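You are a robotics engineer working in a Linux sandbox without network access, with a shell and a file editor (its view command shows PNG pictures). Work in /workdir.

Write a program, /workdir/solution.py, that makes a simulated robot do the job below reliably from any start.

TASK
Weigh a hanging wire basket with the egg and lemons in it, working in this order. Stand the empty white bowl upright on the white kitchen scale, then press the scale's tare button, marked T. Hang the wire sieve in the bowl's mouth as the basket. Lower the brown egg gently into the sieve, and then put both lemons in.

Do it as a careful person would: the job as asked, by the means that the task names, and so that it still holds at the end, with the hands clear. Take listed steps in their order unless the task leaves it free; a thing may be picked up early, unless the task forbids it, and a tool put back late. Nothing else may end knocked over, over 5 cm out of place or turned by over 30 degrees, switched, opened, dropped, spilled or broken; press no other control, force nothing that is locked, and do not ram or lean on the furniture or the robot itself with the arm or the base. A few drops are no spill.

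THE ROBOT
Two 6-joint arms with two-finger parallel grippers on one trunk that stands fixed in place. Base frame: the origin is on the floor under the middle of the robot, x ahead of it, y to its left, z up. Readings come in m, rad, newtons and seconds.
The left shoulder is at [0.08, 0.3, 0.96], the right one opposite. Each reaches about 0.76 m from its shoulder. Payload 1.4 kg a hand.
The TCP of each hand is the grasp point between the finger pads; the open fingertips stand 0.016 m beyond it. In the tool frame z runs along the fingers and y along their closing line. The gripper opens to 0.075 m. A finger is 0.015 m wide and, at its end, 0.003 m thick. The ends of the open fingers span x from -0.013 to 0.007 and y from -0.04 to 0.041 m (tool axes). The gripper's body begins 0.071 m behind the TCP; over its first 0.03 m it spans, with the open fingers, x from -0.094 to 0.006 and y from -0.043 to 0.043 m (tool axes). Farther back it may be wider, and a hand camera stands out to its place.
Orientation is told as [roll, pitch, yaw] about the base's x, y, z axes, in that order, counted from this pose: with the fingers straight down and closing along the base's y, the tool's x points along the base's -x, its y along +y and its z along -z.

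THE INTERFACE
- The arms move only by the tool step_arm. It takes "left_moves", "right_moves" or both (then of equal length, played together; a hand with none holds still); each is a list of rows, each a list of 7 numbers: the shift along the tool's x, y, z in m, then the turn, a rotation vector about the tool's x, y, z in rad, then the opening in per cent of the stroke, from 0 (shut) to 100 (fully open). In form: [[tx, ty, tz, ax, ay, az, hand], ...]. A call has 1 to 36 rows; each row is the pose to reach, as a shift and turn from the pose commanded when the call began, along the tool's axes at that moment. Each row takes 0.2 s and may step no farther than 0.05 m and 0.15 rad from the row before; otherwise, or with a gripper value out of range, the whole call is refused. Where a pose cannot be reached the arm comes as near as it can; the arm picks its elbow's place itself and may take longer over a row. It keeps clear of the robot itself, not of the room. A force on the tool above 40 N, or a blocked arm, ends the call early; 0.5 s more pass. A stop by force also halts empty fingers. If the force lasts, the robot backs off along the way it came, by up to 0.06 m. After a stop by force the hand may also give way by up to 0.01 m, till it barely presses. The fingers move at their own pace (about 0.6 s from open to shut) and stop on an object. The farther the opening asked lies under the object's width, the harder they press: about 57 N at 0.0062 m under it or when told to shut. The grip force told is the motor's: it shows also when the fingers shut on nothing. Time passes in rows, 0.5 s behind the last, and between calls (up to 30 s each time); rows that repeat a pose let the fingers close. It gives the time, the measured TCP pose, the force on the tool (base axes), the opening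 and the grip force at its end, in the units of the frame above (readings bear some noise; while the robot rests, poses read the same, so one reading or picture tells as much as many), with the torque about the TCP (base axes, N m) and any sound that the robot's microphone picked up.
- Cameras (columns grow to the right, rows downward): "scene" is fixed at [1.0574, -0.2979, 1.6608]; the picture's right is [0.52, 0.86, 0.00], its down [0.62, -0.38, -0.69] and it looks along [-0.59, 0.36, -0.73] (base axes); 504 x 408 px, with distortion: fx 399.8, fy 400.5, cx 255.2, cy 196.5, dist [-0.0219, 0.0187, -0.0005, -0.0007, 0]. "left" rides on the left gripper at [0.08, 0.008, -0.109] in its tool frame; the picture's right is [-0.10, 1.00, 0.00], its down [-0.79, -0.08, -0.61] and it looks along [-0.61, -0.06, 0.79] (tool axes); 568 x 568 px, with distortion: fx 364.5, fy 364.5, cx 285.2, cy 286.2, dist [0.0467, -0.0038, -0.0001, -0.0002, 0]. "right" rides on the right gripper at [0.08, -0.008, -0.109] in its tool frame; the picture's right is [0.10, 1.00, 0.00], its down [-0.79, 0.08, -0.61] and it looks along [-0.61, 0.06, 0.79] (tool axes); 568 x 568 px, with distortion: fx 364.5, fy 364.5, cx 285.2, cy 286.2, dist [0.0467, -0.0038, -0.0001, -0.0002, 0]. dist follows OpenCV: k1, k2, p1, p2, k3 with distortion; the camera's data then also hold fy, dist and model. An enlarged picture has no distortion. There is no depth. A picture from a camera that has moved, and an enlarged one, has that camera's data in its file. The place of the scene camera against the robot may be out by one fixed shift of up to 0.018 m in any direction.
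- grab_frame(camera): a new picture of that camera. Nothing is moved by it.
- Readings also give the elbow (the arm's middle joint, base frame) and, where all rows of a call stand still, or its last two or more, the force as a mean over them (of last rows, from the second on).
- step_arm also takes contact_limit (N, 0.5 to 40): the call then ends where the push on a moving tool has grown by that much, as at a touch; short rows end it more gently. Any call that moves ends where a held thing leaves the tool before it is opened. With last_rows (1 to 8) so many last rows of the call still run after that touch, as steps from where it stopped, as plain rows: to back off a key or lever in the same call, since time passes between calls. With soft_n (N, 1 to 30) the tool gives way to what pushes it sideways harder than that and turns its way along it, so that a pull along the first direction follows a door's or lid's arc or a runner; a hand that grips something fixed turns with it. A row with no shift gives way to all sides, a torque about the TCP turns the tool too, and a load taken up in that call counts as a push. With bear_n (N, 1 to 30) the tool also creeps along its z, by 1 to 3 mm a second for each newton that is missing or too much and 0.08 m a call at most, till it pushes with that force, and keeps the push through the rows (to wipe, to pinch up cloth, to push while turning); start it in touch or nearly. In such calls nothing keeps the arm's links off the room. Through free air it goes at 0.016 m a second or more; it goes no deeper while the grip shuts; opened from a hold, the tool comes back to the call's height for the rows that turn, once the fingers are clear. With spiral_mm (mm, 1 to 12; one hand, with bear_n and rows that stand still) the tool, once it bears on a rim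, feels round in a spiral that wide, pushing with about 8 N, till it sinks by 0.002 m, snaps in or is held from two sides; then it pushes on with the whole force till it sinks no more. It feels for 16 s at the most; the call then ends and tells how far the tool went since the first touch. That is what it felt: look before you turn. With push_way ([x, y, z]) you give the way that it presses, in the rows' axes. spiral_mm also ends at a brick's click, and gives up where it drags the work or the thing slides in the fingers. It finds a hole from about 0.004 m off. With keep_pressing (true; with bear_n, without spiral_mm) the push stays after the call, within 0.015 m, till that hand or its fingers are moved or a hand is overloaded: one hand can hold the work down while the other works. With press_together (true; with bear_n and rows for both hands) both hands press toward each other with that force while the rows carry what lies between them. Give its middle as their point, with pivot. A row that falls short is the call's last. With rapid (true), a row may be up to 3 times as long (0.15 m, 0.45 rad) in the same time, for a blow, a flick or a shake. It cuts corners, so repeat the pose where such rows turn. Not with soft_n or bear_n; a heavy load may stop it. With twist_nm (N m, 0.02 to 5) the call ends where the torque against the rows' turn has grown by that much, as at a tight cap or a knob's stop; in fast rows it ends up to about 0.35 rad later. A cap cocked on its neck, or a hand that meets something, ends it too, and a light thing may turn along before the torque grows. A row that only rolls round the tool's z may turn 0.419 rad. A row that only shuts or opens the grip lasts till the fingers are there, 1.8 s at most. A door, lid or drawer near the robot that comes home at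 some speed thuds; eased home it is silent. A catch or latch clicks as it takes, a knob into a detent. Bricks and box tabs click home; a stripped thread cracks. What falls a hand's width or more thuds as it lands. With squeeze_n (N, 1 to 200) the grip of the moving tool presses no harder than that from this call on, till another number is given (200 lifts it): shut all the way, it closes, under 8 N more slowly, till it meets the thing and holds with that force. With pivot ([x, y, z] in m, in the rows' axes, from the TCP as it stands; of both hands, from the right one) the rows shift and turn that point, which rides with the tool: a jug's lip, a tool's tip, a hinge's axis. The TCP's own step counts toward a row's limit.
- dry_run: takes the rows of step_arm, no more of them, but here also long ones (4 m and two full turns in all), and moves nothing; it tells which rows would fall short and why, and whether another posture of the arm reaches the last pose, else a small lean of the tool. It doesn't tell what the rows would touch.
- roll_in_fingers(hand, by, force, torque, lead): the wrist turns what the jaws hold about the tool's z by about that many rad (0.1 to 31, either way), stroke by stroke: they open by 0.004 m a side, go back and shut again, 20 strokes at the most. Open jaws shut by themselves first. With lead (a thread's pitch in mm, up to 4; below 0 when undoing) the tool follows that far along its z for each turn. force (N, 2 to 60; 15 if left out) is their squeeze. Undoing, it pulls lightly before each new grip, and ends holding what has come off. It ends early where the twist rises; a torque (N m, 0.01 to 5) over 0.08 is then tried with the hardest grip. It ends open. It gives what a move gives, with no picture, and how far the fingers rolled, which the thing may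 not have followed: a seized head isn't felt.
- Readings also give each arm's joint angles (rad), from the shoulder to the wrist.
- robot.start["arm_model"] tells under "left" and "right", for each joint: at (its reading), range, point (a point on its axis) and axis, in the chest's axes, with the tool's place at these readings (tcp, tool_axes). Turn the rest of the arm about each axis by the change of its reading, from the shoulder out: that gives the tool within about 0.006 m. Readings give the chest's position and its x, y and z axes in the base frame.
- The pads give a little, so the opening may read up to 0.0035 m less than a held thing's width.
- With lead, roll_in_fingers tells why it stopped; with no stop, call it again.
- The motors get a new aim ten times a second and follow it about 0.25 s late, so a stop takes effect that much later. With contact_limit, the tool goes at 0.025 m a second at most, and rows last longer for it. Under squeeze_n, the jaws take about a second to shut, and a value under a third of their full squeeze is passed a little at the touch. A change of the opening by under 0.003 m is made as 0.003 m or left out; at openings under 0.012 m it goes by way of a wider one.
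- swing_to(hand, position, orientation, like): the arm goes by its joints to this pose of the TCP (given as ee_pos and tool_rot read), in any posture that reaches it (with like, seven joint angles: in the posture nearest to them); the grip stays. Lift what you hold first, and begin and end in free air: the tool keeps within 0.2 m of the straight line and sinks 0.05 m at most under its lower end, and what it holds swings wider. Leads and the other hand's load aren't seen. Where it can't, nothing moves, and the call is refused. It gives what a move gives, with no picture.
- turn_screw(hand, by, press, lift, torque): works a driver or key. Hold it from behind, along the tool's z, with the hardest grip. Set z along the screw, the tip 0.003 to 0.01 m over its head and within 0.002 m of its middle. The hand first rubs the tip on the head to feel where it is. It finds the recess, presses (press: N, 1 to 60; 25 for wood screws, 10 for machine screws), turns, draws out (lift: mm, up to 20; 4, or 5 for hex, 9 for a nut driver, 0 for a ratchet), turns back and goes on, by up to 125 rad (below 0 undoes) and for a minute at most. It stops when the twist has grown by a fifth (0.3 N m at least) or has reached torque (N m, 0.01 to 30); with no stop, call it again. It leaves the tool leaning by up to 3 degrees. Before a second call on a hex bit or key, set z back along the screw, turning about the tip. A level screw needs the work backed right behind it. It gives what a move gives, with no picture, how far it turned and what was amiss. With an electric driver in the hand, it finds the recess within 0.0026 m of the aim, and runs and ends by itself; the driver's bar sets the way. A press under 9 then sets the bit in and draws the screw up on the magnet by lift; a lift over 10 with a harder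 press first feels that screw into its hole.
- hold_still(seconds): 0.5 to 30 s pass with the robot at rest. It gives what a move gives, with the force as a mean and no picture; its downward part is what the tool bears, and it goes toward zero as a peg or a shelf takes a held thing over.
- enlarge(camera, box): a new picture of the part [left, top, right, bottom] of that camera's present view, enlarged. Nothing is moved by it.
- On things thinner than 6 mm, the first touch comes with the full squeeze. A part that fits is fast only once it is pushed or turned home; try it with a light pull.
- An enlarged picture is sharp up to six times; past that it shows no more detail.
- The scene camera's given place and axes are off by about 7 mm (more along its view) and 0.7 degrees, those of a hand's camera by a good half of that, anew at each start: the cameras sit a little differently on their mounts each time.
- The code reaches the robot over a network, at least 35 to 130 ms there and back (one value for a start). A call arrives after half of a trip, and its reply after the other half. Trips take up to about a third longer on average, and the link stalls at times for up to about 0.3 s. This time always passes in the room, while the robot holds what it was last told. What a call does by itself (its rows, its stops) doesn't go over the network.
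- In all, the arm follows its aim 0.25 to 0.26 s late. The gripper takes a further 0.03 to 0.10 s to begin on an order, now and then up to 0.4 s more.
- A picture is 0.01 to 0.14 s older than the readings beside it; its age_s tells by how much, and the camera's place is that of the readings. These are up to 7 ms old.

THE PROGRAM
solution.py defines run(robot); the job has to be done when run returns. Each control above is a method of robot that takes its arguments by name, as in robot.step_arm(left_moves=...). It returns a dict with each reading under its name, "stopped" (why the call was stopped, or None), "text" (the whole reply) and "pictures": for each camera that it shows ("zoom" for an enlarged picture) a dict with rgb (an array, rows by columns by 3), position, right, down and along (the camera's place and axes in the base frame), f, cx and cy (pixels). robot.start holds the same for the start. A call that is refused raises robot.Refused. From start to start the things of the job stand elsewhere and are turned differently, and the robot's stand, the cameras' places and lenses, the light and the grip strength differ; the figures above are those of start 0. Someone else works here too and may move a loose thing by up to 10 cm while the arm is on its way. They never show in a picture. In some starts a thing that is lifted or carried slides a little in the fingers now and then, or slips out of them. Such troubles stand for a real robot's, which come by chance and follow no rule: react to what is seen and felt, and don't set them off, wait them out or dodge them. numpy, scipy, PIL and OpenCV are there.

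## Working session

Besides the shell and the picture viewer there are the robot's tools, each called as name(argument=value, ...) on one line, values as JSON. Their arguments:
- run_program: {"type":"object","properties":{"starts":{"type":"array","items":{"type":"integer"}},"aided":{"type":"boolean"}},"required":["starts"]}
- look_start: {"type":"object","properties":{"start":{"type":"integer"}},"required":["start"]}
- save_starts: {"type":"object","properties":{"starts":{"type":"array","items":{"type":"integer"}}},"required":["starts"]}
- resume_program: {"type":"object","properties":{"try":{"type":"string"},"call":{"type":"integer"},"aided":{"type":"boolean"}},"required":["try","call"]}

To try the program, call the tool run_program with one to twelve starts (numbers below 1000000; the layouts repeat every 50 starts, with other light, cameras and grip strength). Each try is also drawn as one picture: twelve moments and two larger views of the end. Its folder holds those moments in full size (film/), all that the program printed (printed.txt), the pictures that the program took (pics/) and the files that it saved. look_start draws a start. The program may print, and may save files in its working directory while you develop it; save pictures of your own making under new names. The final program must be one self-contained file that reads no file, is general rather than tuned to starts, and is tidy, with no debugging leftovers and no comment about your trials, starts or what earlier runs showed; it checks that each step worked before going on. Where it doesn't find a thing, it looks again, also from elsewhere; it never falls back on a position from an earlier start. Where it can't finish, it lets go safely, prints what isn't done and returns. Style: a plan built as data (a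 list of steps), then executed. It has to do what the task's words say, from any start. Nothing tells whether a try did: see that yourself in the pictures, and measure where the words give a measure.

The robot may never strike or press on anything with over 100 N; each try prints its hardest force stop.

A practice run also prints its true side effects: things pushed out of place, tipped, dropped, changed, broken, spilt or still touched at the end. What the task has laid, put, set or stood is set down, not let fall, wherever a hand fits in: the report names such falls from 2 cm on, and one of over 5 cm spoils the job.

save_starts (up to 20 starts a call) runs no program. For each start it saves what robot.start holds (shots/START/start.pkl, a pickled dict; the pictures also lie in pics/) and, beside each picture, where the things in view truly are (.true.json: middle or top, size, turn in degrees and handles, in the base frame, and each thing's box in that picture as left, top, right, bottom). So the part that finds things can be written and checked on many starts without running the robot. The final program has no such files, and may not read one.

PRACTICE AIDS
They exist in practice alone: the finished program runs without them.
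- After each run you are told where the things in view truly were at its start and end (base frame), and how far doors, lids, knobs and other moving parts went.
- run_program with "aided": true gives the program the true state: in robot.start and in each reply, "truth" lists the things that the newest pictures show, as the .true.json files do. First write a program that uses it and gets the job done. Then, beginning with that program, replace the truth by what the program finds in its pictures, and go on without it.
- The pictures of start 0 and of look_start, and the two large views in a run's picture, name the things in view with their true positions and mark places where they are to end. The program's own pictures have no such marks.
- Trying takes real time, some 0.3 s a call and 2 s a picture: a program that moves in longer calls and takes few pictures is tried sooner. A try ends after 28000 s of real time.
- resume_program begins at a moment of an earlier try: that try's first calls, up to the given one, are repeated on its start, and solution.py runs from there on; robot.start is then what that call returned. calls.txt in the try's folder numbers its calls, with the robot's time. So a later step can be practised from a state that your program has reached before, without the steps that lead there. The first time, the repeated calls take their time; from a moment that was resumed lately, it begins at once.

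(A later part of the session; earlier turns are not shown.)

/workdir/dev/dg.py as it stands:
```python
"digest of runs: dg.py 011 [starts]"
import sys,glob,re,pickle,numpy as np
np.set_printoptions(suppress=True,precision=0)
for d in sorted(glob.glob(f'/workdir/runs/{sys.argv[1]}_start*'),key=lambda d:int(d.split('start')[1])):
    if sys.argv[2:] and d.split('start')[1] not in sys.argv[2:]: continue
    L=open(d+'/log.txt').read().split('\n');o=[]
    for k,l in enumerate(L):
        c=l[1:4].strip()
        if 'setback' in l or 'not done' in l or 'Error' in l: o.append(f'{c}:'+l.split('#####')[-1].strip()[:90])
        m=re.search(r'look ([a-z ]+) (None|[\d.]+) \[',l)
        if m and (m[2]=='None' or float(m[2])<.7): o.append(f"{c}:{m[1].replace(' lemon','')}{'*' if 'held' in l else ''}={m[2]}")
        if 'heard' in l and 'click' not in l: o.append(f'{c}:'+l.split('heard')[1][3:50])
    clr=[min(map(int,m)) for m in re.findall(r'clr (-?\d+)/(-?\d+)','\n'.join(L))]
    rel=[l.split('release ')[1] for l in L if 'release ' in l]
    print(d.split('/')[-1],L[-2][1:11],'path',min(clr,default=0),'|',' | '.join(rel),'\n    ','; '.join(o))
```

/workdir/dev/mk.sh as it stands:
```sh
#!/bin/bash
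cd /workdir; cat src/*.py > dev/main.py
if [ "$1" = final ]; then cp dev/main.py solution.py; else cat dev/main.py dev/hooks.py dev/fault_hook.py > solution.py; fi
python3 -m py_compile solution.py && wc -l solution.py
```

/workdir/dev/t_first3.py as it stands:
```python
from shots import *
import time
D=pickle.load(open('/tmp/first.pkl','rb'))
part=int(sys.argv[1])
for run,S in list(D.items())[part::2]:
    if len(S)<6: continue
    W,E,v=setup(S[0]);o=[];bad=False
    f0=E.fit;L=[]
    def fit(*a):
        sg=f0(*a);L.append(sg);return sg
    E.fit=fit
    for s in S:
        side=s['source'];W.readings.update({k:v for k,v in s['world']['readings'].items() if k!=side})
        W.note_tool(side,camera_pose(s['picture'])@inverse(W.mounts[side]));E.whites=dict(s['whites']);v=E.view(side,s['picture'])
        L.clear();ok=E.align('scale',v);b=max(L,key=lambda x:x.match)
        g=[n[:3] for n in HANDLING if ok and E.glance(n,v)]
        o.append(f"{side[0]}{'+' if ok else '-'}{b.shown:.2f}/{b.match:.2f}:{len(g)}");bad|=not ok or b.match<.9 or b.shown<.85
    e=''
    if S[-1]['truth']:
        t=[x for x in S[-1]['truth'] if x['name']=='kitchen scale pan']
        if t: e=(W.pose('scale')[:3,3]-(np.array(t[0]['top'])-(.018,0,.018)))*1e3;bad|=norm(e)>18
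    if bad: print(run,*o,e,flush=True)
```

View /workdir/view/b.png

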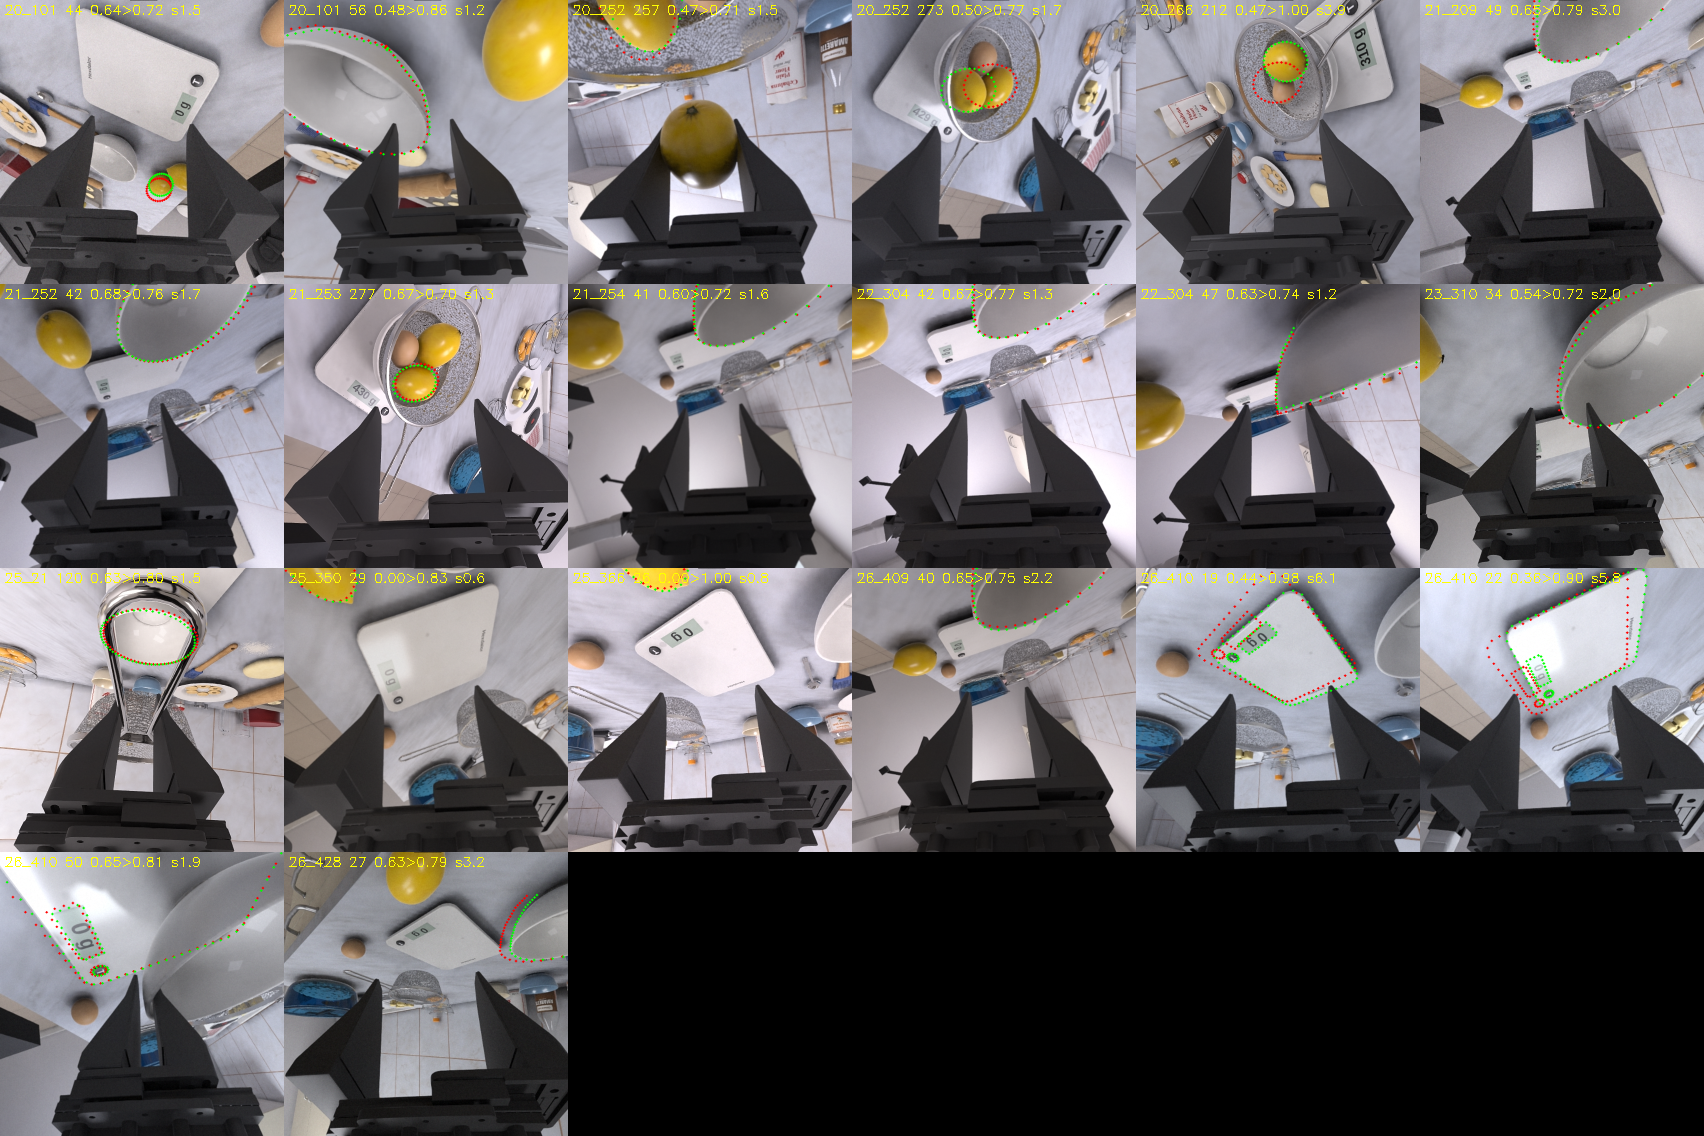

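View /workdir/view/c.png

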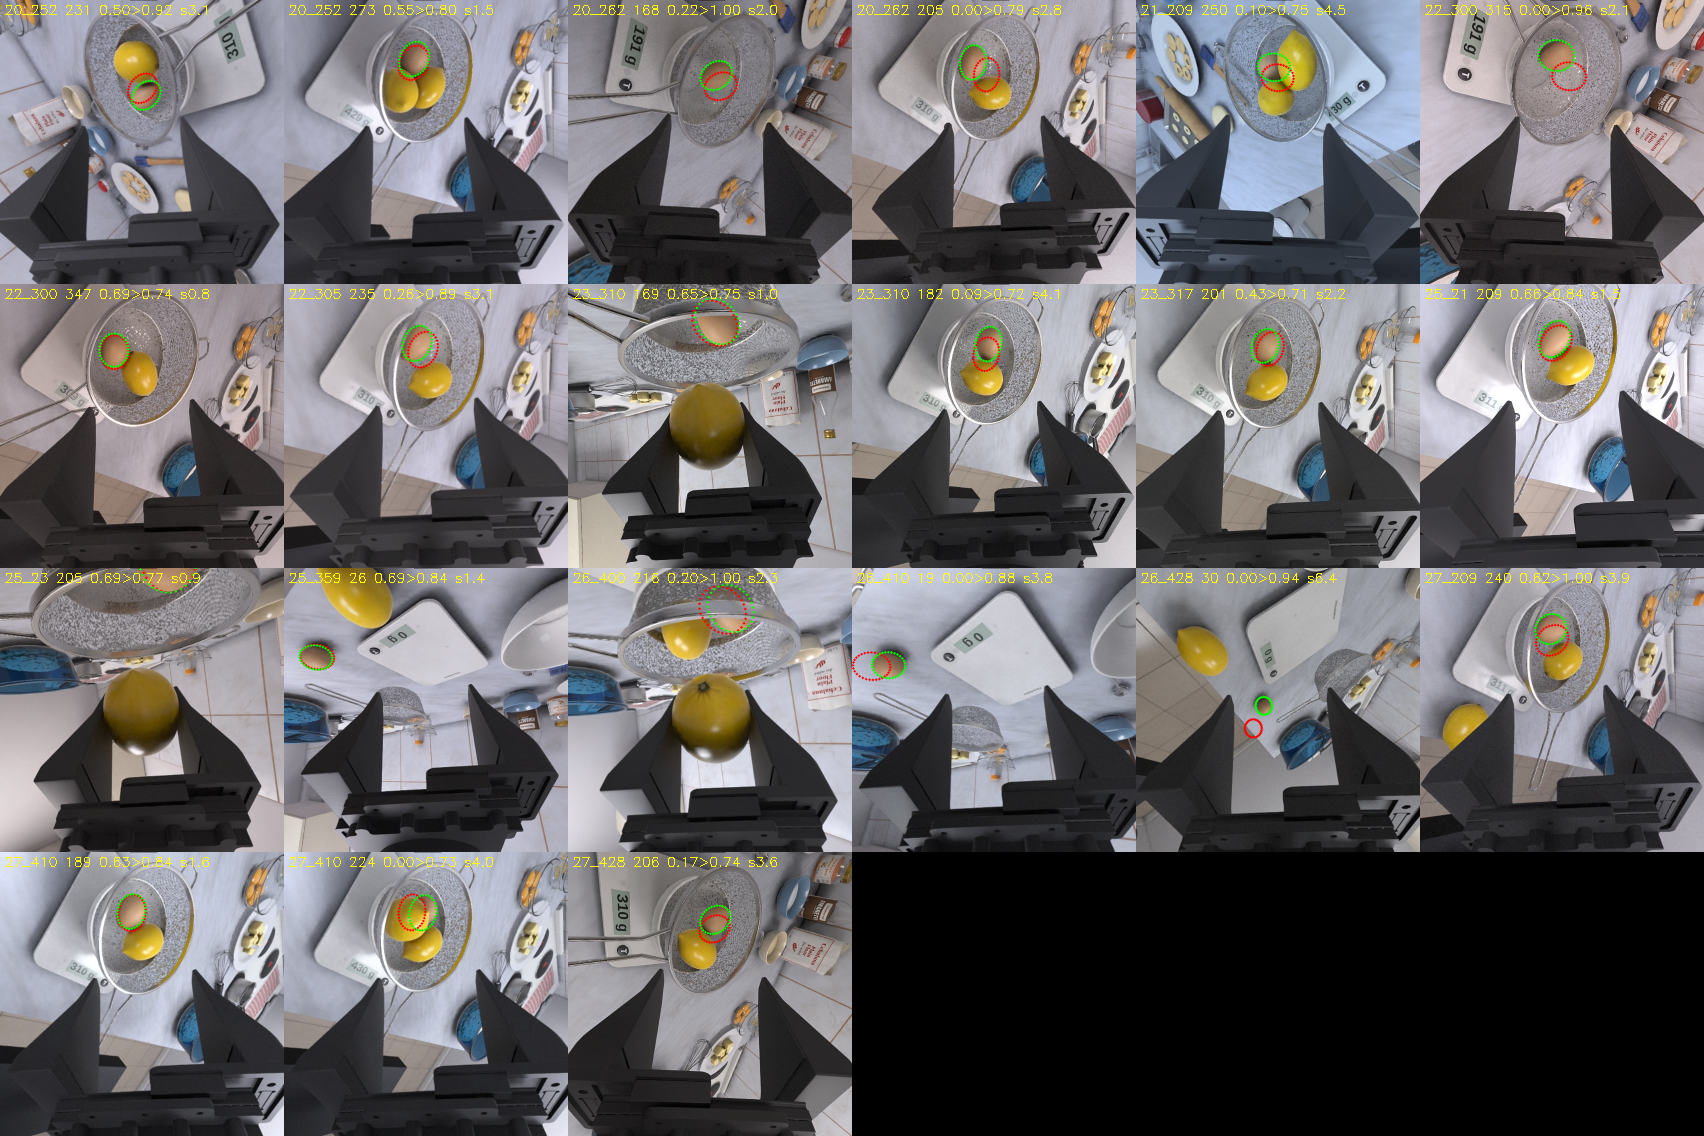

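View /workdir/view/a.png

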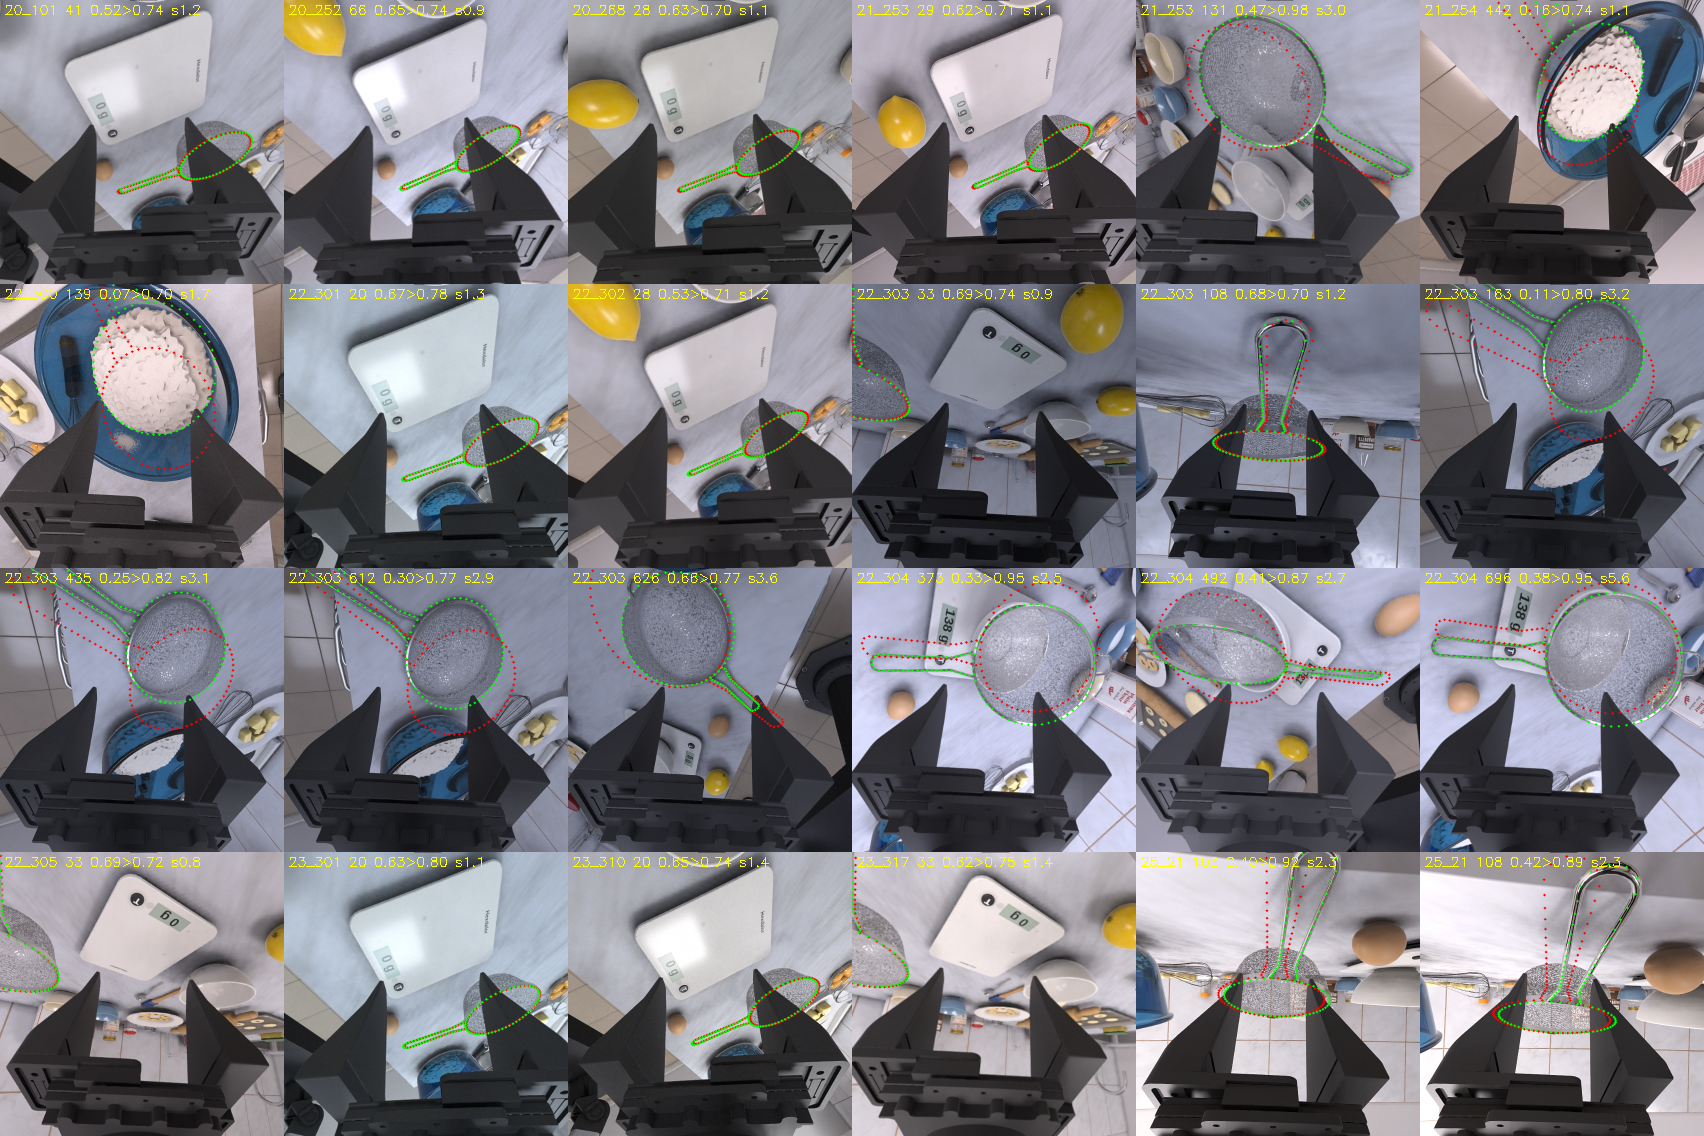

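```bash
cd /workdir/dev && sed -i "s/ok=E.align('scale',v)/ok=E.glance('scale',v)/" t_first3.py && (python3 t_first3.py 0 > /tmp/f0.txt &  python3 t_first3.py 1 > /tmp/f1.txt; wait); cat /tmp/f0.txt /tmp/f1.txt; cd ..; dev/mk.sh
```

```text
021_start254 l+1.00/0.89:1 l+1.00/0.91:2 l+1.00/0.93:4 r+0.85/1.00:2 r+0.97/1.00:2 r+0.95/1.00:3 [ -2.5 -11.9  -0.3]
013_start16 l+0.87/1.00:1 l+0.97/0.98:2 l+0.96/0.89:3 r+0.95/0.94:4 r+1.00/0.99:2 r+1.00/0.99:3 [-2.2  7.9 -0.1]
018_start209 l+0.84/1.00:2 l+1.00/0.93:3 l+1.00/0.94:2 r+0.95/0.99:0 r+0.97/1.00:0 r+0.96/1.00:0 [-2.9 -5.  -0.3]
026_start428 l+1.00/0.89:3 l+1.00/0.91:4 l+0.94/0.93:3 r+1.00/0.97:2 r+1.00/0.99:3 r+0.97/1.00:3 [ 2.3  6.3 -0.2]
1942 solution.py
```

run_program(starts=[21,313,23,209,256,428,104,471], aided=true)

```text
start 21: the program ran to its end; ended at 431 s after 245 calls; force stops 0; side effects: none; picture: runs/028_start21/film.png
truly, at the start (base frame, m): cereal bowl middle [0.58, 0.16, 0.934], turned -180.0 degrees; kitchen scale pan top [0.578, -0.04, 0.918], turned -90.0 degrees; kitchen scale tare button middle [0.474, -0.095, 0.919], slid to -0.0 (shut 0.0, open 0.002); sieve middle [0.6, -0.24, 0.946], turned -180.0 degrees; egg middle [0.42, -0.19, 0.92], turned -22.0 degrees; lemon middle [0.413, 0.124, 0.928]; lemon middle [0.506, 0.304, 0.929]; top baking unit drawer middle [0.584, -0.388, 0.771], slid to 0.0 (shut 0.0, open 0.475); glass mixing bowl middle [0.5, -0.56, 0.959], turned -90.0 degrees; kitchen scale middle [0.56, -0.04, 0.909], turned -90.0 degrees; second baking unit drawer middle [0.584, -0.388, 0.629], slid to 0.0 (shut 0.0, open 0.475); biscuit dough middle [0.7, 0.3, 0.912]; right baking cupboard door middle [0.386, 0.134, 0.506], turned to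 0.0 degrees (shut 0.0, open 108.0)
truly, at the end (base frame, m): cereal bowl middle [0.57, -0.042, 0.952], turned 142.0 degrees; kitchen scale pan top [0.578, -0.04, 0.918], turned -90.0 degrees; kitchen scale tare button middle [0.474, -0.095, 0.919], slid to -0.0 (shut 0.0, open 0.002); sieve middle [0.505, -0.047, 1.009], turned -176.0 degrees; egg middle [0.599, -0.026, 0.983], turned -75.0 degrees; lemon middle [0.534, -0.031, 0.995]; lemon middle [0.58, -0.074, 0.994]; glass mixing bowl middle [0.5, -0.56, 0.959], turned -90.0 degrees; top baking unit drawer middle [0.584, -0.388, 0.771], slid to 0.0 (shut 0.0, open 0.475)
truly, parts that move: kitchen scale tare button slides from 0 (shut) to 2 (open) mm: -0 at the start, -0 to 1.1 on the way, -0 at the end; top baking unit drawer slides from 0 (shut) to 475 (open) mm: 0 at the start, 0 to 0 on the way, 0 at the end; second baking unit drawer slides from 0 (shut) to 475 (open) mm: 0 at the start, 0 to 0 on the way, 0 at the end; right baking cupboard door turns from 0 (shut) to 108 (open) degrees: 0 at the start, 0 to 0 on the way, 0 at the end
bring the empty hands above the things
find the things
calibrate the left arm
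calibrate the right arm
stand the bowl on the scale
press the tare button
hang the sieve in the bowl
lower the egg into the sieve
put the first lemon in
put the second lemon in
draw back and look the result over
all done

start 313: the program ran to its end; ended at 431 s after 250 calls; force stops 0; side effects: none; picture: runs/028_start313/film.png
truly, at the start (base frame, m): cereal bowl middle [0.53, 0.11, 0.934], turned -180.0 degrees; kitchen scale pan top [0.528, -0.09, 0.918], turned -90.0 degrees; kitchen scale tare button middle [0.424, -0.145, 0.919], slid to -0.0 (shut 0.0, open 0.002); sieve middle [0.55, -0.29, 0.946], turned -180.0 degrees; egg middle [0.37, -0.24, 0.92], turned -22.0 degrees; lemon middle [0.39, 0.166, 0.928]; lemon middle [0.389, 0.287, 0.929]; glass mixing bowl middle [0.45, -0.61, 0.959], turned -90.0 degrees; biscuit dough middle [0.65, 0.25, 0.912]; top baking unit drawer middle [0.534, -0.438, 0.771], slid to 0.0 (shut 0.0, open 0.475); whisk middle [0.639, -0.602, 0.922], turned 62.0 degrees
truly, at the end (base frame, m): cereal bowl middle [0.53, -0.094, 0.952], turned -179.0 degrees; kitchen scale pan top [0.528, -0.09, 0.918], turned -90.0 degrees; kitchen scale tare button middle [0.424, -0.145, 0.919], slid to -0.0 (shut 0.0, open 0.002); sieve middle [0.464, -0.096, 1.009], turned -179.0 degrees; egg middle [0.545, -0.063, 0.983], turned -65.0 degrees; lemon middle [0.499, -0.089, 0.989]; lemon middle [0.553, -0.108, 1.003]; glass mixing bowl middle [0.45, -0.61, 0.959], turned -90.0 degrees; top baking unit drawer middle [0.534, -0.438, 0.771], slid to 0.0 (shut 0.0, open 0.475); kitchen scale middle [0.51, -0.09, 0.909], turned -90.0 degrees; biscuit dough middle [0.65, 0.25, 0.912]
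truly, parts that move: kitchen scale tare button slides from 0 (shut) to 2 (open) mm: -0 at the start, -0 to 0.9 on the way, -0 at the end; top baking unit drawer slides from 0 (shut) to 475 (open) mm: 0 at the start, 0 to 0 on the way, 0 at the end
find the things
calibrate the left arm
calibrate the right arm
stand the bowl on the scale
setback: the bowl has moved
bring the empty hands above the things
stand the bowl on the scale
press the tare button
hang the sieve in the bowl
lower the egg into the sieve
put the first lemon in
put the second lemon in
draw back and look the result over
all done

start 23: the program ran to its end; ended at 460 s after 256 calls; force stops 0; side effects: none; picture: runs/028_start23/film.png
truly, at the start (base frame, m): cereal bowl middle [0.58, 0.21, 0.934], turned -180.0 degrees; kitchen scale pan top [0.578, 0.01, 0.918], turned -90.0 degrees; kitchen scale tare button middle [0.474, -0.045, 0.919], slid to -0.0 (shut 0.0, open 0.002); sieve middle [0.6, -0.19, 0.946], turned -180.0 degrees; egg middle [0.42, -0.14, 0.92], turned -22.0 degrees; lemon middle [0.417, 0.18, 0.928]; lemon middle [0.447, 0.404, 0.929]; glass mixing bowl middle [0.5, -0.51, 0.959], turned -90.0 degrees; top baking unit drawer middle [0.584, -0.338, 0.771], slid to 0.0 (shut 0.0, open 0.475); second baking unit drawer middle [0.584, -0.338, 0.629], slid to 0.0 (shut 0.0, open 0.475); kitchen scale middle [0.56, 0.01, 0.909], turned -90.0 degrees; biscuit dough middle [0.7, 0.35, 0.912]; right baking cupboard door middle [0.386, 0.184, 0.506], turned to 0.0 degrees (shut 0.0, open 108.0); whisk middle [0.689, -0.502, 0.922], turned 62.0 degrees
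truly, at the end (base frame, m): cereal bowl middle [0.572, 0.008, 0.952], turned 150.0 degrees; kitchen scale tare button middle [0.474, -0.045, 0.919], slid to -0.0 (shut 0.0, open 0.002); sieve middle [0.507, -0.004, 1.008], turned -171.0 degrees; egg middle [0.6, 0.021, 0.982], turned -71.0 degrees; lemon middle [0.57, -0.023, 0.99]; lemon middle [0.554, 0.038, 0.997]; glass mixing bowl middle [0.5, -0.51, 0.959], turned -90.0 degrees; top baking unit drawer middle [0.584, -0.338, 0.771], slid to 0.0 (shut 0.0, open 0.475); whisk middle [0.689, -0.502, 0.922], turned 62.0 degrees
truly, parts that move: kitchen scale tare button slides from 0 (shut) to 2 (open) mm: -0 at the start, -0 to 1.5 on the way, -0 at the end; top baking unit drawer slides from 0 (shut) to 475 (open) mm: 0 at the start, 0 to 0 on the way, 0 at the end; second baking unit drawer slides from 0 (shut) to 475 (open) mm: 0 at the start, 0 to 0 on the way, 0 at the end; right baking cupboard door turns from 0 (shut) to 108 (open) degrees: 0 at the start, 0 to 0 on the way, 0 at the end
bring the empty hands above the things
find the things
calibrate the left arm
calibrate the right arm
stand the bowl on the scale
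press the tare button
hang the sieve in the bowl
lower the egg into the sieve
put the first lemon in
put the second lemon in
draw back and look the result over
all done

start 209: the program ran to its end; ended at 474 s after 251 calls; force stops 0; side effects: none; picture: runs/028_start209/film.png
truly, at the start (base frame, m): cereal bowl middle [0.63, 0.11, 0.934], turned -180.0 degrees; kitchen scale pan top [0.628, -0.09, 0.918], turned -90.0 degrees; kitchen scale tare button middle [0.524, -0.145, 0.919], slid to -0.0 (shut 0.0, open 0.002); sieve middle [0.65, -0.29, 0.946], turned -180.0 degrees; egg middle [0.47, -0.24, 0.92], turned -22.0 degrees; lemon middle [0.442, -0.061, 0.928]; lemon middle [0.467, 0.293, 0.929]; kitchen scale middle [0.61, -0.09, 0.909], turned -90.0 degrees; top baking unit drawer middle [0.634, -0.438, 0.771], slid to 0.0 (shut 0.0, open 0.475); glass mixing bowl middle [0.55, -0.61, 0.959], turned -90.0 degrees; second baking unit drawer middle [0.634, -0.438, 0.629], slid to 0.0 (shut 0.0, open 0.475); biscuit dough middle [0.75, 0.25, 0.912]
truly, at the end (base frame, m): cereal bowl middle [0.614, -0.091, 0.952], turned -167.0 degrees; kitchen scale tare button middle [0.524, -0.145, 0.919], slid to -0.0 (shut 0.0, open 0.002); sieve middle [0.553, -0.114, 1.007], turned -160.0 degrees; egg middle [0.614, -0.052, 0.985], turned 43.0 degrees; lemon middle [0.584, -0.076, 1.021]; lemon middle [0.617, -0.12, 0.99]; glass mixing bowl middle [0.55, -0.61, 0.959], turned -90.0 degrees
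truly, parts that move: kitchen scale tare button slides from 0 (shut) to 2 (open) mm: -0 at the start, -0 to 1.9 on the way, -0 at the end; top baking unit drawer slides from 0 (shut) to 475 (open) mm: 0 at the start, 0 to 0 on the way, 0 at the end; second baking unit drawer slides from 0 (shut) to 475 (open) mm: 0 at the start, 0 to 0 on the way, 0 at the end; right baking cupboard door turns from 0 (shut) to 108 (open) degrees: 0 at the start, 0 to 0 on the way, 0 at the end
bring the empty hands above the things
find the things
calibrate the left arm
calibrate the right arm
stand the bowl on the scale
press the tare button
hang the sieve in the bowl
lower the egg into the sieve
put the first lemon in
put the second lemon in
draw back and look the result over
all done

start 256: the program ran to its end; ended at 406 s after 233 calls; force stops 0; side effects: none; picture: runs/028_start256/film.png
truly, at the start (base frame, m): cereal bowl middle [0.532, 0.146, 0.934], turned -79.0 degrees; kitchen scale pan top [0.578, -0.04, 0.918], turned -90.0 degrees; kitchen scale tare button middle [0.474, -0.095, 0.919], slid to -0.0 (shut 0.0, open 0.002); sieve middle [0.6, -0.24, 0.946], turned -180.0 degrees; egg middle [0.42, -0.19, 0.92], turned -22.0 degrees; lemon middle [0.392, 0.209, 0.928]; lemon middle [0.439, 0.297, 0.929]; top baking unit drawer middle [0.584, -0.388, 0.771], slid to 0.0 (shut 0.0, open 0.475); glass mixing bowl middle [0.5, -0.56, 0.959], turned -90.0 degrees; kitchen scale middle [0.56, -0.04, 0.909], turned -90.0 degrees; second baking unit drawer middle [0.584, -0.388, 0.629], slid to 0.0 (shut 0.0, open 0.475); biscuit dough middle [0.7, 0.3, 0.912]; right baking cupboard door middle [0.386, 0.134, 0.506], turned to 0.0 degrees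 (shut 0.0, open 108.0)
truly, at the end (base frame, m): cereal bowl middle [0.575, -0.041, 0.952], turned -79.0 degrees; kitchen scale tare button middle [0.474, -0.095, 0.919], slid to -0.0 (shut 0.0, open 0.002); sieve middle [0.51, -0.046, 1.009], turned -176.0 degrees; egg middle [0.6, -0.023, 0.982], turned -43.0 degrees; lemon middle [0.559, -0.019, 1.007]; lemon middle [0.58, -0.073, 0.991]; glass mixing bowl middle [0.5, -0.56, 0.959], turned -90.0 degrees; top baking unit drawer middle [0.584, -0.388, 0.771], slid to 0.0 (shut 0.0, open 0.475); biscuit dough middle [0.7, 0.3, 0.912]
truly, parts that move: kitchen scale tare button slides from 0 (shut) to 2 (open) mm: -0 at the start, -0 to 1.2 on the way, -0 at the end; top baking unit drawer slides from 0 (shut) to 475 (open) mm: 0 at the start, 0 to 0 on the way, 0 at the end; second baking unit drawer slides from 0 (shut) to 475 (open) mm: 0 at the start, 0 to 0 on the way, 0 at the end; right baking cupboard door turns from 0 (shut) to 108 (open) degrees: 0 at the start, 0 to 0 on the way, 0 at the end
bring the empty hands above the things
find the things
calibrate the left arm
calibrate the right arm
stand the bowl on the scale
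press the tare button
hang the sieve in the bowl
lower the egg into the sieve
put the first lemon in
put the second lemon in
draw back and look the result over
all done

start 428: the program ran to its end; ended at 456 s after 260 calls; force stops 0; side effects: none; picture: runs/028_start428/film.png
truly, at the start (base frame, m): cereal bowl middle [0.68, 0.06, 0.934], turned -180.0 degrees; kitchen scale pan top [0.678, -0.14, 0.918], turned -90.0 degrees; kitchen scale tare button middle [0.574, -0.195, 0.919], slid to -0.0 (shut 0.0, open 0.002); sieve middle [0.7, -0.34, 0.946], turned -180.0 degrees; egg middle [0.52, -0.29, 0.92], turned -22.0 degrees; lemon middle [0.476, -0.051, 0.928]; lemon middle [0.488, 0.25, 0.929]; kitchen scale middle [0.66, -0.14, 0.909], turned -90.0 degrees; top baking unit drawer middle [0.684, -0.488, 0.771], slid to 0.0 (shut 0.0, open 0.475); glass mixing bowl middle [0.6, -0.66, 0.959], turned -90.0 degrees; second baking unit drawer middle [0.684, -0.488, 0.629], slid to 0.0 (shut 0.0, open 0.475)
truly, at the end (base frame, m): cereal bowl middle [0.666, -0.142, 0.952], turned -161.0 degrees; kitchen scale tare button middle [0.574, -0.195, 0.919], slid to -0.0 (shut 0.0, open 0.002); sieve middle [0.601, -0.143, 1.009], turned -179.0 degrees; egg middle [0.701, -0.139, 0.983], turned -29.0 degrees; lemon middle [0.662, -0.111, 0.991]; lemon middle [0.666, -0.176, 0.992]
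truly, parts that move: kitchen scale tare button slides from 0 (shut) to 2 (open) mm: -0 at the start, -0 to 2 on the way, -0 at the end; top baking unit drawer slides from 0 (shut) to 475 (open) mm: 0 at the start, 0 to 0 on the way, 0 at the end; second baking unit drawer slides from 0 (shut) to 475 (open) mm: 0 at the start, 0 to 0 on the way, 0 at the end; right baking cupboard door turns from 0 (shut) to 108 (open) degrees: 0 at the start, 0 to 0 on the way, 0 at the end
bring the empty hands above the things
find the things
calibrate the left arm
calibrate the right arm
stand the bowl on the scale
press the tare button
hang the sieve in the bowl
lower the egg into the sieve
put the first lemon in
put the second lemon in
draw back and look the result over
all done

start 104: the program ran to its end; ended at 445 s after 256 calls; force stops 0; side effects: none; picture: runs/028_start104/film.png
truly, at the start (base frame, m): cereal bowl middle [0.63, 0.11, 0.934], turned -180.0 degrees; kitchen scale pan top [0.628, -0.09, 0.918], turned -90.0 degrees; kitchen scale tare button middle [0.524, -0.145, 0.919], slid to -0.0 (shut 0.0, open 0.002); sieve middle [0.65, -0.29, 0.946], turned -180.0 degrees; egg middle [0.47, -0.24, 0.92], turned -22.0 degrees; lemon middle [0.438, 0.083, 0.928]; lemon middle [0.446, 0.259, 0.929]; kitchen scale middle [0.61, -0.09, 0.909], turned -90.0 degrees; top baking unit drawer middle [0.634, -0.438, 0.771], slid to 0.0 (shut 0.0, open 0.475); glass mixing bowl middle [0.55, -0.61, 0.959], turned -90.0 degrees; second baking unit drawer middle [0.634, -0.438, 0.629], slid to 0.0 (shut 0.0, open 0.475); biscuit dough middle [0.75, 0.25, 0.912]
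truly, at the end (base frame, m): cereal bowl middle [0.615, -0.089, 0.952], turned -169.0 degrees; kitchen scale pan top [0.628, -0.09, 0.918], turned -90.0 degrees; kitchen scale tare button middle [0.524, -0.145, 0.919], slid to -0.0 (shut 0.0, open 0.002); sieve middle [0.55, -0.094, 1.008], turned -176.0 degrees; egg middle [0.645, -0.079, 0.982], turned -110.0 degrees; lemon middle [0.599, -0.055, 0.995]; lemon middle [0.609, -0.118, 0.99]; glass mixing bowl middle [0.55, -0.61, 0.959], turned -90.0 degrees
truly, parts that move: kitchen scale tare button slides from 0 (shut) to 2 (open) mm: -0 at the start, -0 to 1 on the way, -0 at the end; top baking unit drawer slides from 0 (shut) to 475 (open) mm: 0 at the start, 0 to 0 on the way, 0 at the end; second baking unit drawer slides from 0 (shut) to 475 (open) mm: 0 at the start, 0 to 0 on the way, 0 at the end; right baking cupboard door turns from 0 (shut) to 108 (open) degrees: 0 at the start, 0 to 0 on the way, 0 at the end
bring the empty hands above the things
find the things
calibrate the left arm
calibrate the right arm
stand the bowl on the scale
press the tare button
hang the sieve in the bowl
lower the egg into the sieve
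put the first lemon in
put the second lemon in
draw back and look the result over
all done

start 471: the program ran to its end; ended at 424 s after 229 calls; force stops 0; side effects: none; picture: runs/028_start471/film.png
truly, at the start (base frame, m): cereal bowl middle [0.58, 0.16, 0.934], turned -180.0 degrees; kitchen scale pan top [0.578, -0.04, 0.918], turned -90.0 degrees; kitchen scale tare button middle [0.474, -0.095, 0.919], slid to -0.0 (shut 0.0, open 0.002); sieve middle [0.6, -0.24, 0.946], turned -180.0 degrees; egg middle [0.42, -0.19, 0.92], turned -22.0 degrees; lemon middle [0.413, 0.124, 0.928]; lemon middle [0.506, 0.304, 0.929]; top baking unit drawer middle [0.584, -0.388, 0.771], slid to 0.0 (shut 0.0, open 0.475); glass mixing bowl middle [0.5, -0.56, 0.959], turned -90.0 degrees; kitchen scale middle [0.56, -0.04, 0.909], turned -90.0 degrees; second baking unit drawer middle [0.584, -0.388, 0.629], slid to 0.0 (shut 0.0, open 0.475); biscuit dough middle [0.7, 0.3, 0.912]; right baking cupboard door middle [0.386, 0.134, 0.506], turned to 0.0 degrees (shut 0.0, open 108.0)
truly, at the end (base frame, m): cereal bowl middle [0.568, -0.04, 0.952], turned 146.0 degrees; kitchen scale tare button middle [0.474, -0.095, 0.919], slid to -0.0 (shut 0.0, open 0.002); sieve middle [0.503, -0.045, 1.009], turned -175.0 degrees; egg middle [0.595, -0.021, 0.983], turned -52.0 degrees; lemon middle [0.551, -0.011, 0.999]; lemon middle [0.578, -0.071, 0.993]; glass mixing bowl middle [0.5, -0.56, 0.959], turned -90.0 degrees; top baking unit drawer middle [0.584, -0.388, 0.771], slid to 0.0 (shut 0.0, open 0.475)
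truly, parts that move: kitchen scale tare button slides from 0 (shut) to 2 (open) mm: -0 at the start, -0 to 1.8 on the way, -0 at the end; top baking unit drawer slides from 0 (shut) to 475 (open) mm: 0 at the start, 0 to 0 on the way, 0 at the end; second baking unit drawer slides from 0 (shut) to 475 (open) mm: 0 at the start, 0 to 0 on the way, 0 at the end; right baking cupboard door turns from 0 (shut) to 108 (open) degrees: 0 at the start, 0 to 0 on the way, 0 at the end
bring the empty hands above the things
find the things
calibrate the left arm
calibrate the right arm
stand the bowl on the scale
press the tare button
hang the sieve in the bowl
lower the egg into the sieve
put the first lemon in
put the second lemon in
draw back and look the result over
all done
```

```bash
cd /workdir && python3 dev/dg.py 028; awk '/stand the bowl/{f=1} /setback/{print;exit} f' runs/028_start313/log.txt | cut -c1-300 | head -40; grep -a "look bowl.*held" runs/028_*/log.txt | sed 's/.*start\([0-9]*\).*tilt \([0-9.]*\) err.*/\1:\2/' | tr '\n' ' '
```

```text
028_start21 244 430.3] path 18 | bow d2,-0 c33 | sie d0,-1 c37 | egg d7,-6 c6 | fir d7,-19 c4 | sec d23,-32 c8 
     145:egg=None; 166:egg*=None; 192:first*=0.59; 194:egg=None; 198:first*=None
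028_start23 255 459.7] path 15 | bow d2,-1 c32 | sie d3,-1 c20 | egg d3,-4 c3 | fir d13,-30 c6 | sec d4,-28 c7 
     173:egg*=None; 199:first*=0.69
028_start104 255 444.4] path 29 | bow d2,-0 c32 | sie d1,-1 c38 | egg d4,-3 c5 | fir d24,-39 c6 | sec d20,-39 c11 
     166:egg*=None; 239:first=0.58
028_start209 250 473.9] path 14 | bow d1,0 c36 | sie d4,-1 c62 | egg d3,-5 c4 | fir d8,-38 c7 | sec d18,-23 c8 
     17:sieve=0.43; 64:bowl*=None; 201:first*=None; 230:second*=0.65; 245:egg=None
028_start256 232 405.5] path -19 | bow d2,-0 c29 | sie d2,1 c57 | egg d7,-7 c6 | fir d4,-22 c7 | sec d3,-27 c7 
     192:first*=None
028_start313 249 431.1] path 13 | bow d3,-0 c34 | sie d0,-0 c45 | egg d2,-5 c3 | fir d5,-19 c7 | sec d6,-37 c10 
     43:setback: the bowl has moved; 230:second*=0.69; 234:second*=0.6
028_start428 259 455.4] path 6 | bow d2,0 c24 | sie d1,-0 c66 | egg d6,-2 c2 | fir d18,-23 c6 | sec d53,-55 c5 
     
028_start471 228 423.7] path 19 | bow d2,-0 c34 | sie d3,-2 c18 | egg d4,-3 c5 | fir d3,-24 c6 | sec d16,-35 c8 
     156:egg*=None; 182:sieve=None; 185:first*=None
[ 33  57.1] ##### stand the bowl on the scale
[ 34  60.8]   travel right to [ 284.8 -381.8 1093.4] tilt 37 off [-5.   0.7  2. ] 1.2 clr 94/99 F [0.2 2.2 0.6] w 74.9 g 0.1
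[ 35  60.8] plan grasp bowl BowlHand left 5.0 [239.5  65.1 -52.  -63.3  -0.   -0.   -0.1] tilt 39
[ 35  60.8] plan grasp bowl BowlHand right 8.2 [314.2  80.4 -98.9 -44.8  -0.   -0.    0. ] tilt 48
[ 36  66.6]   fingers left 44 F [ 1.2 -1.1  0.8] w 43.9 g 0.1 moved [ 0.  -0.2  0.1]
[ 37  69.4]   travel left to [ 446.   135.7 1077.9] tilt 39 off [-0.9  2.7  1.7] 0.4 clr 94/99 F [-2.6  3.5 -3.7] w 43.9 g 0.0
[ 38  69.4] look bowl 1.0 [l38:0.67/1.00/0.7] at [535.9 110.2 900. ] yaw 0 tilt 0.1 err [5.9 0.2 0. ]
[ 38  69.4] plan grasp bowl BowlHand left 5.0 [239.5  65.1 -53.1 -67.6  -0.    0.    0. ] tilt 39
[ 39  74.1]   slide left by [ 20.2   8.9 -98.9] 0deg -> off [ 1.8 -2.6  1.4] 0.7 F [ 1.  -1.1  1.6] w 43.9 g 0.1
[ 40  74.9]   slide left by [-1.8  2.6 -1.4] 1deg -> off [ 0.4  0.3 -2.4] 0.5 F [ 1.7 -2.2  2. ] w 43.9 g 0.1
[ 43  74.9] look bowl 0.92 [s42:0.88/0.04/0.5 s42:0.88/0.04/0.6 l41:0.62/0.24/0.6 l41:0.63/0.42/2.1 l41:0.63/0.45/2.3 l41:0.60/0.33/1.7 l41:0.60/0.25/2.2 l41:0.63/0.24/1.3 l41:0.63/0.37/1.1 l41:0.67/0.50/3.2 l41:0.63/0.39/2.8 l41:0.60/0.36/3.7 l41:0.58/0.20/3.4 l41:0.57/0.00/2.9 l41:0.58/0.29/2.5 l4
[ 43  74.9] ##### setback: the bowl has moved
104:3.0 104:2.9 104:0.3 209:2.3 209:2.7 209:0.8 21:0.8 21:2.1 21:0.3 23:1.9 23:4.0 23:0.8 256:2.3 256:1.5 256:0.5 313:1.8 313:1.1 313:1.1 428:0.8 428:1.9 428:0.6 471:0.4 471:3.0 471:1.8 
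```

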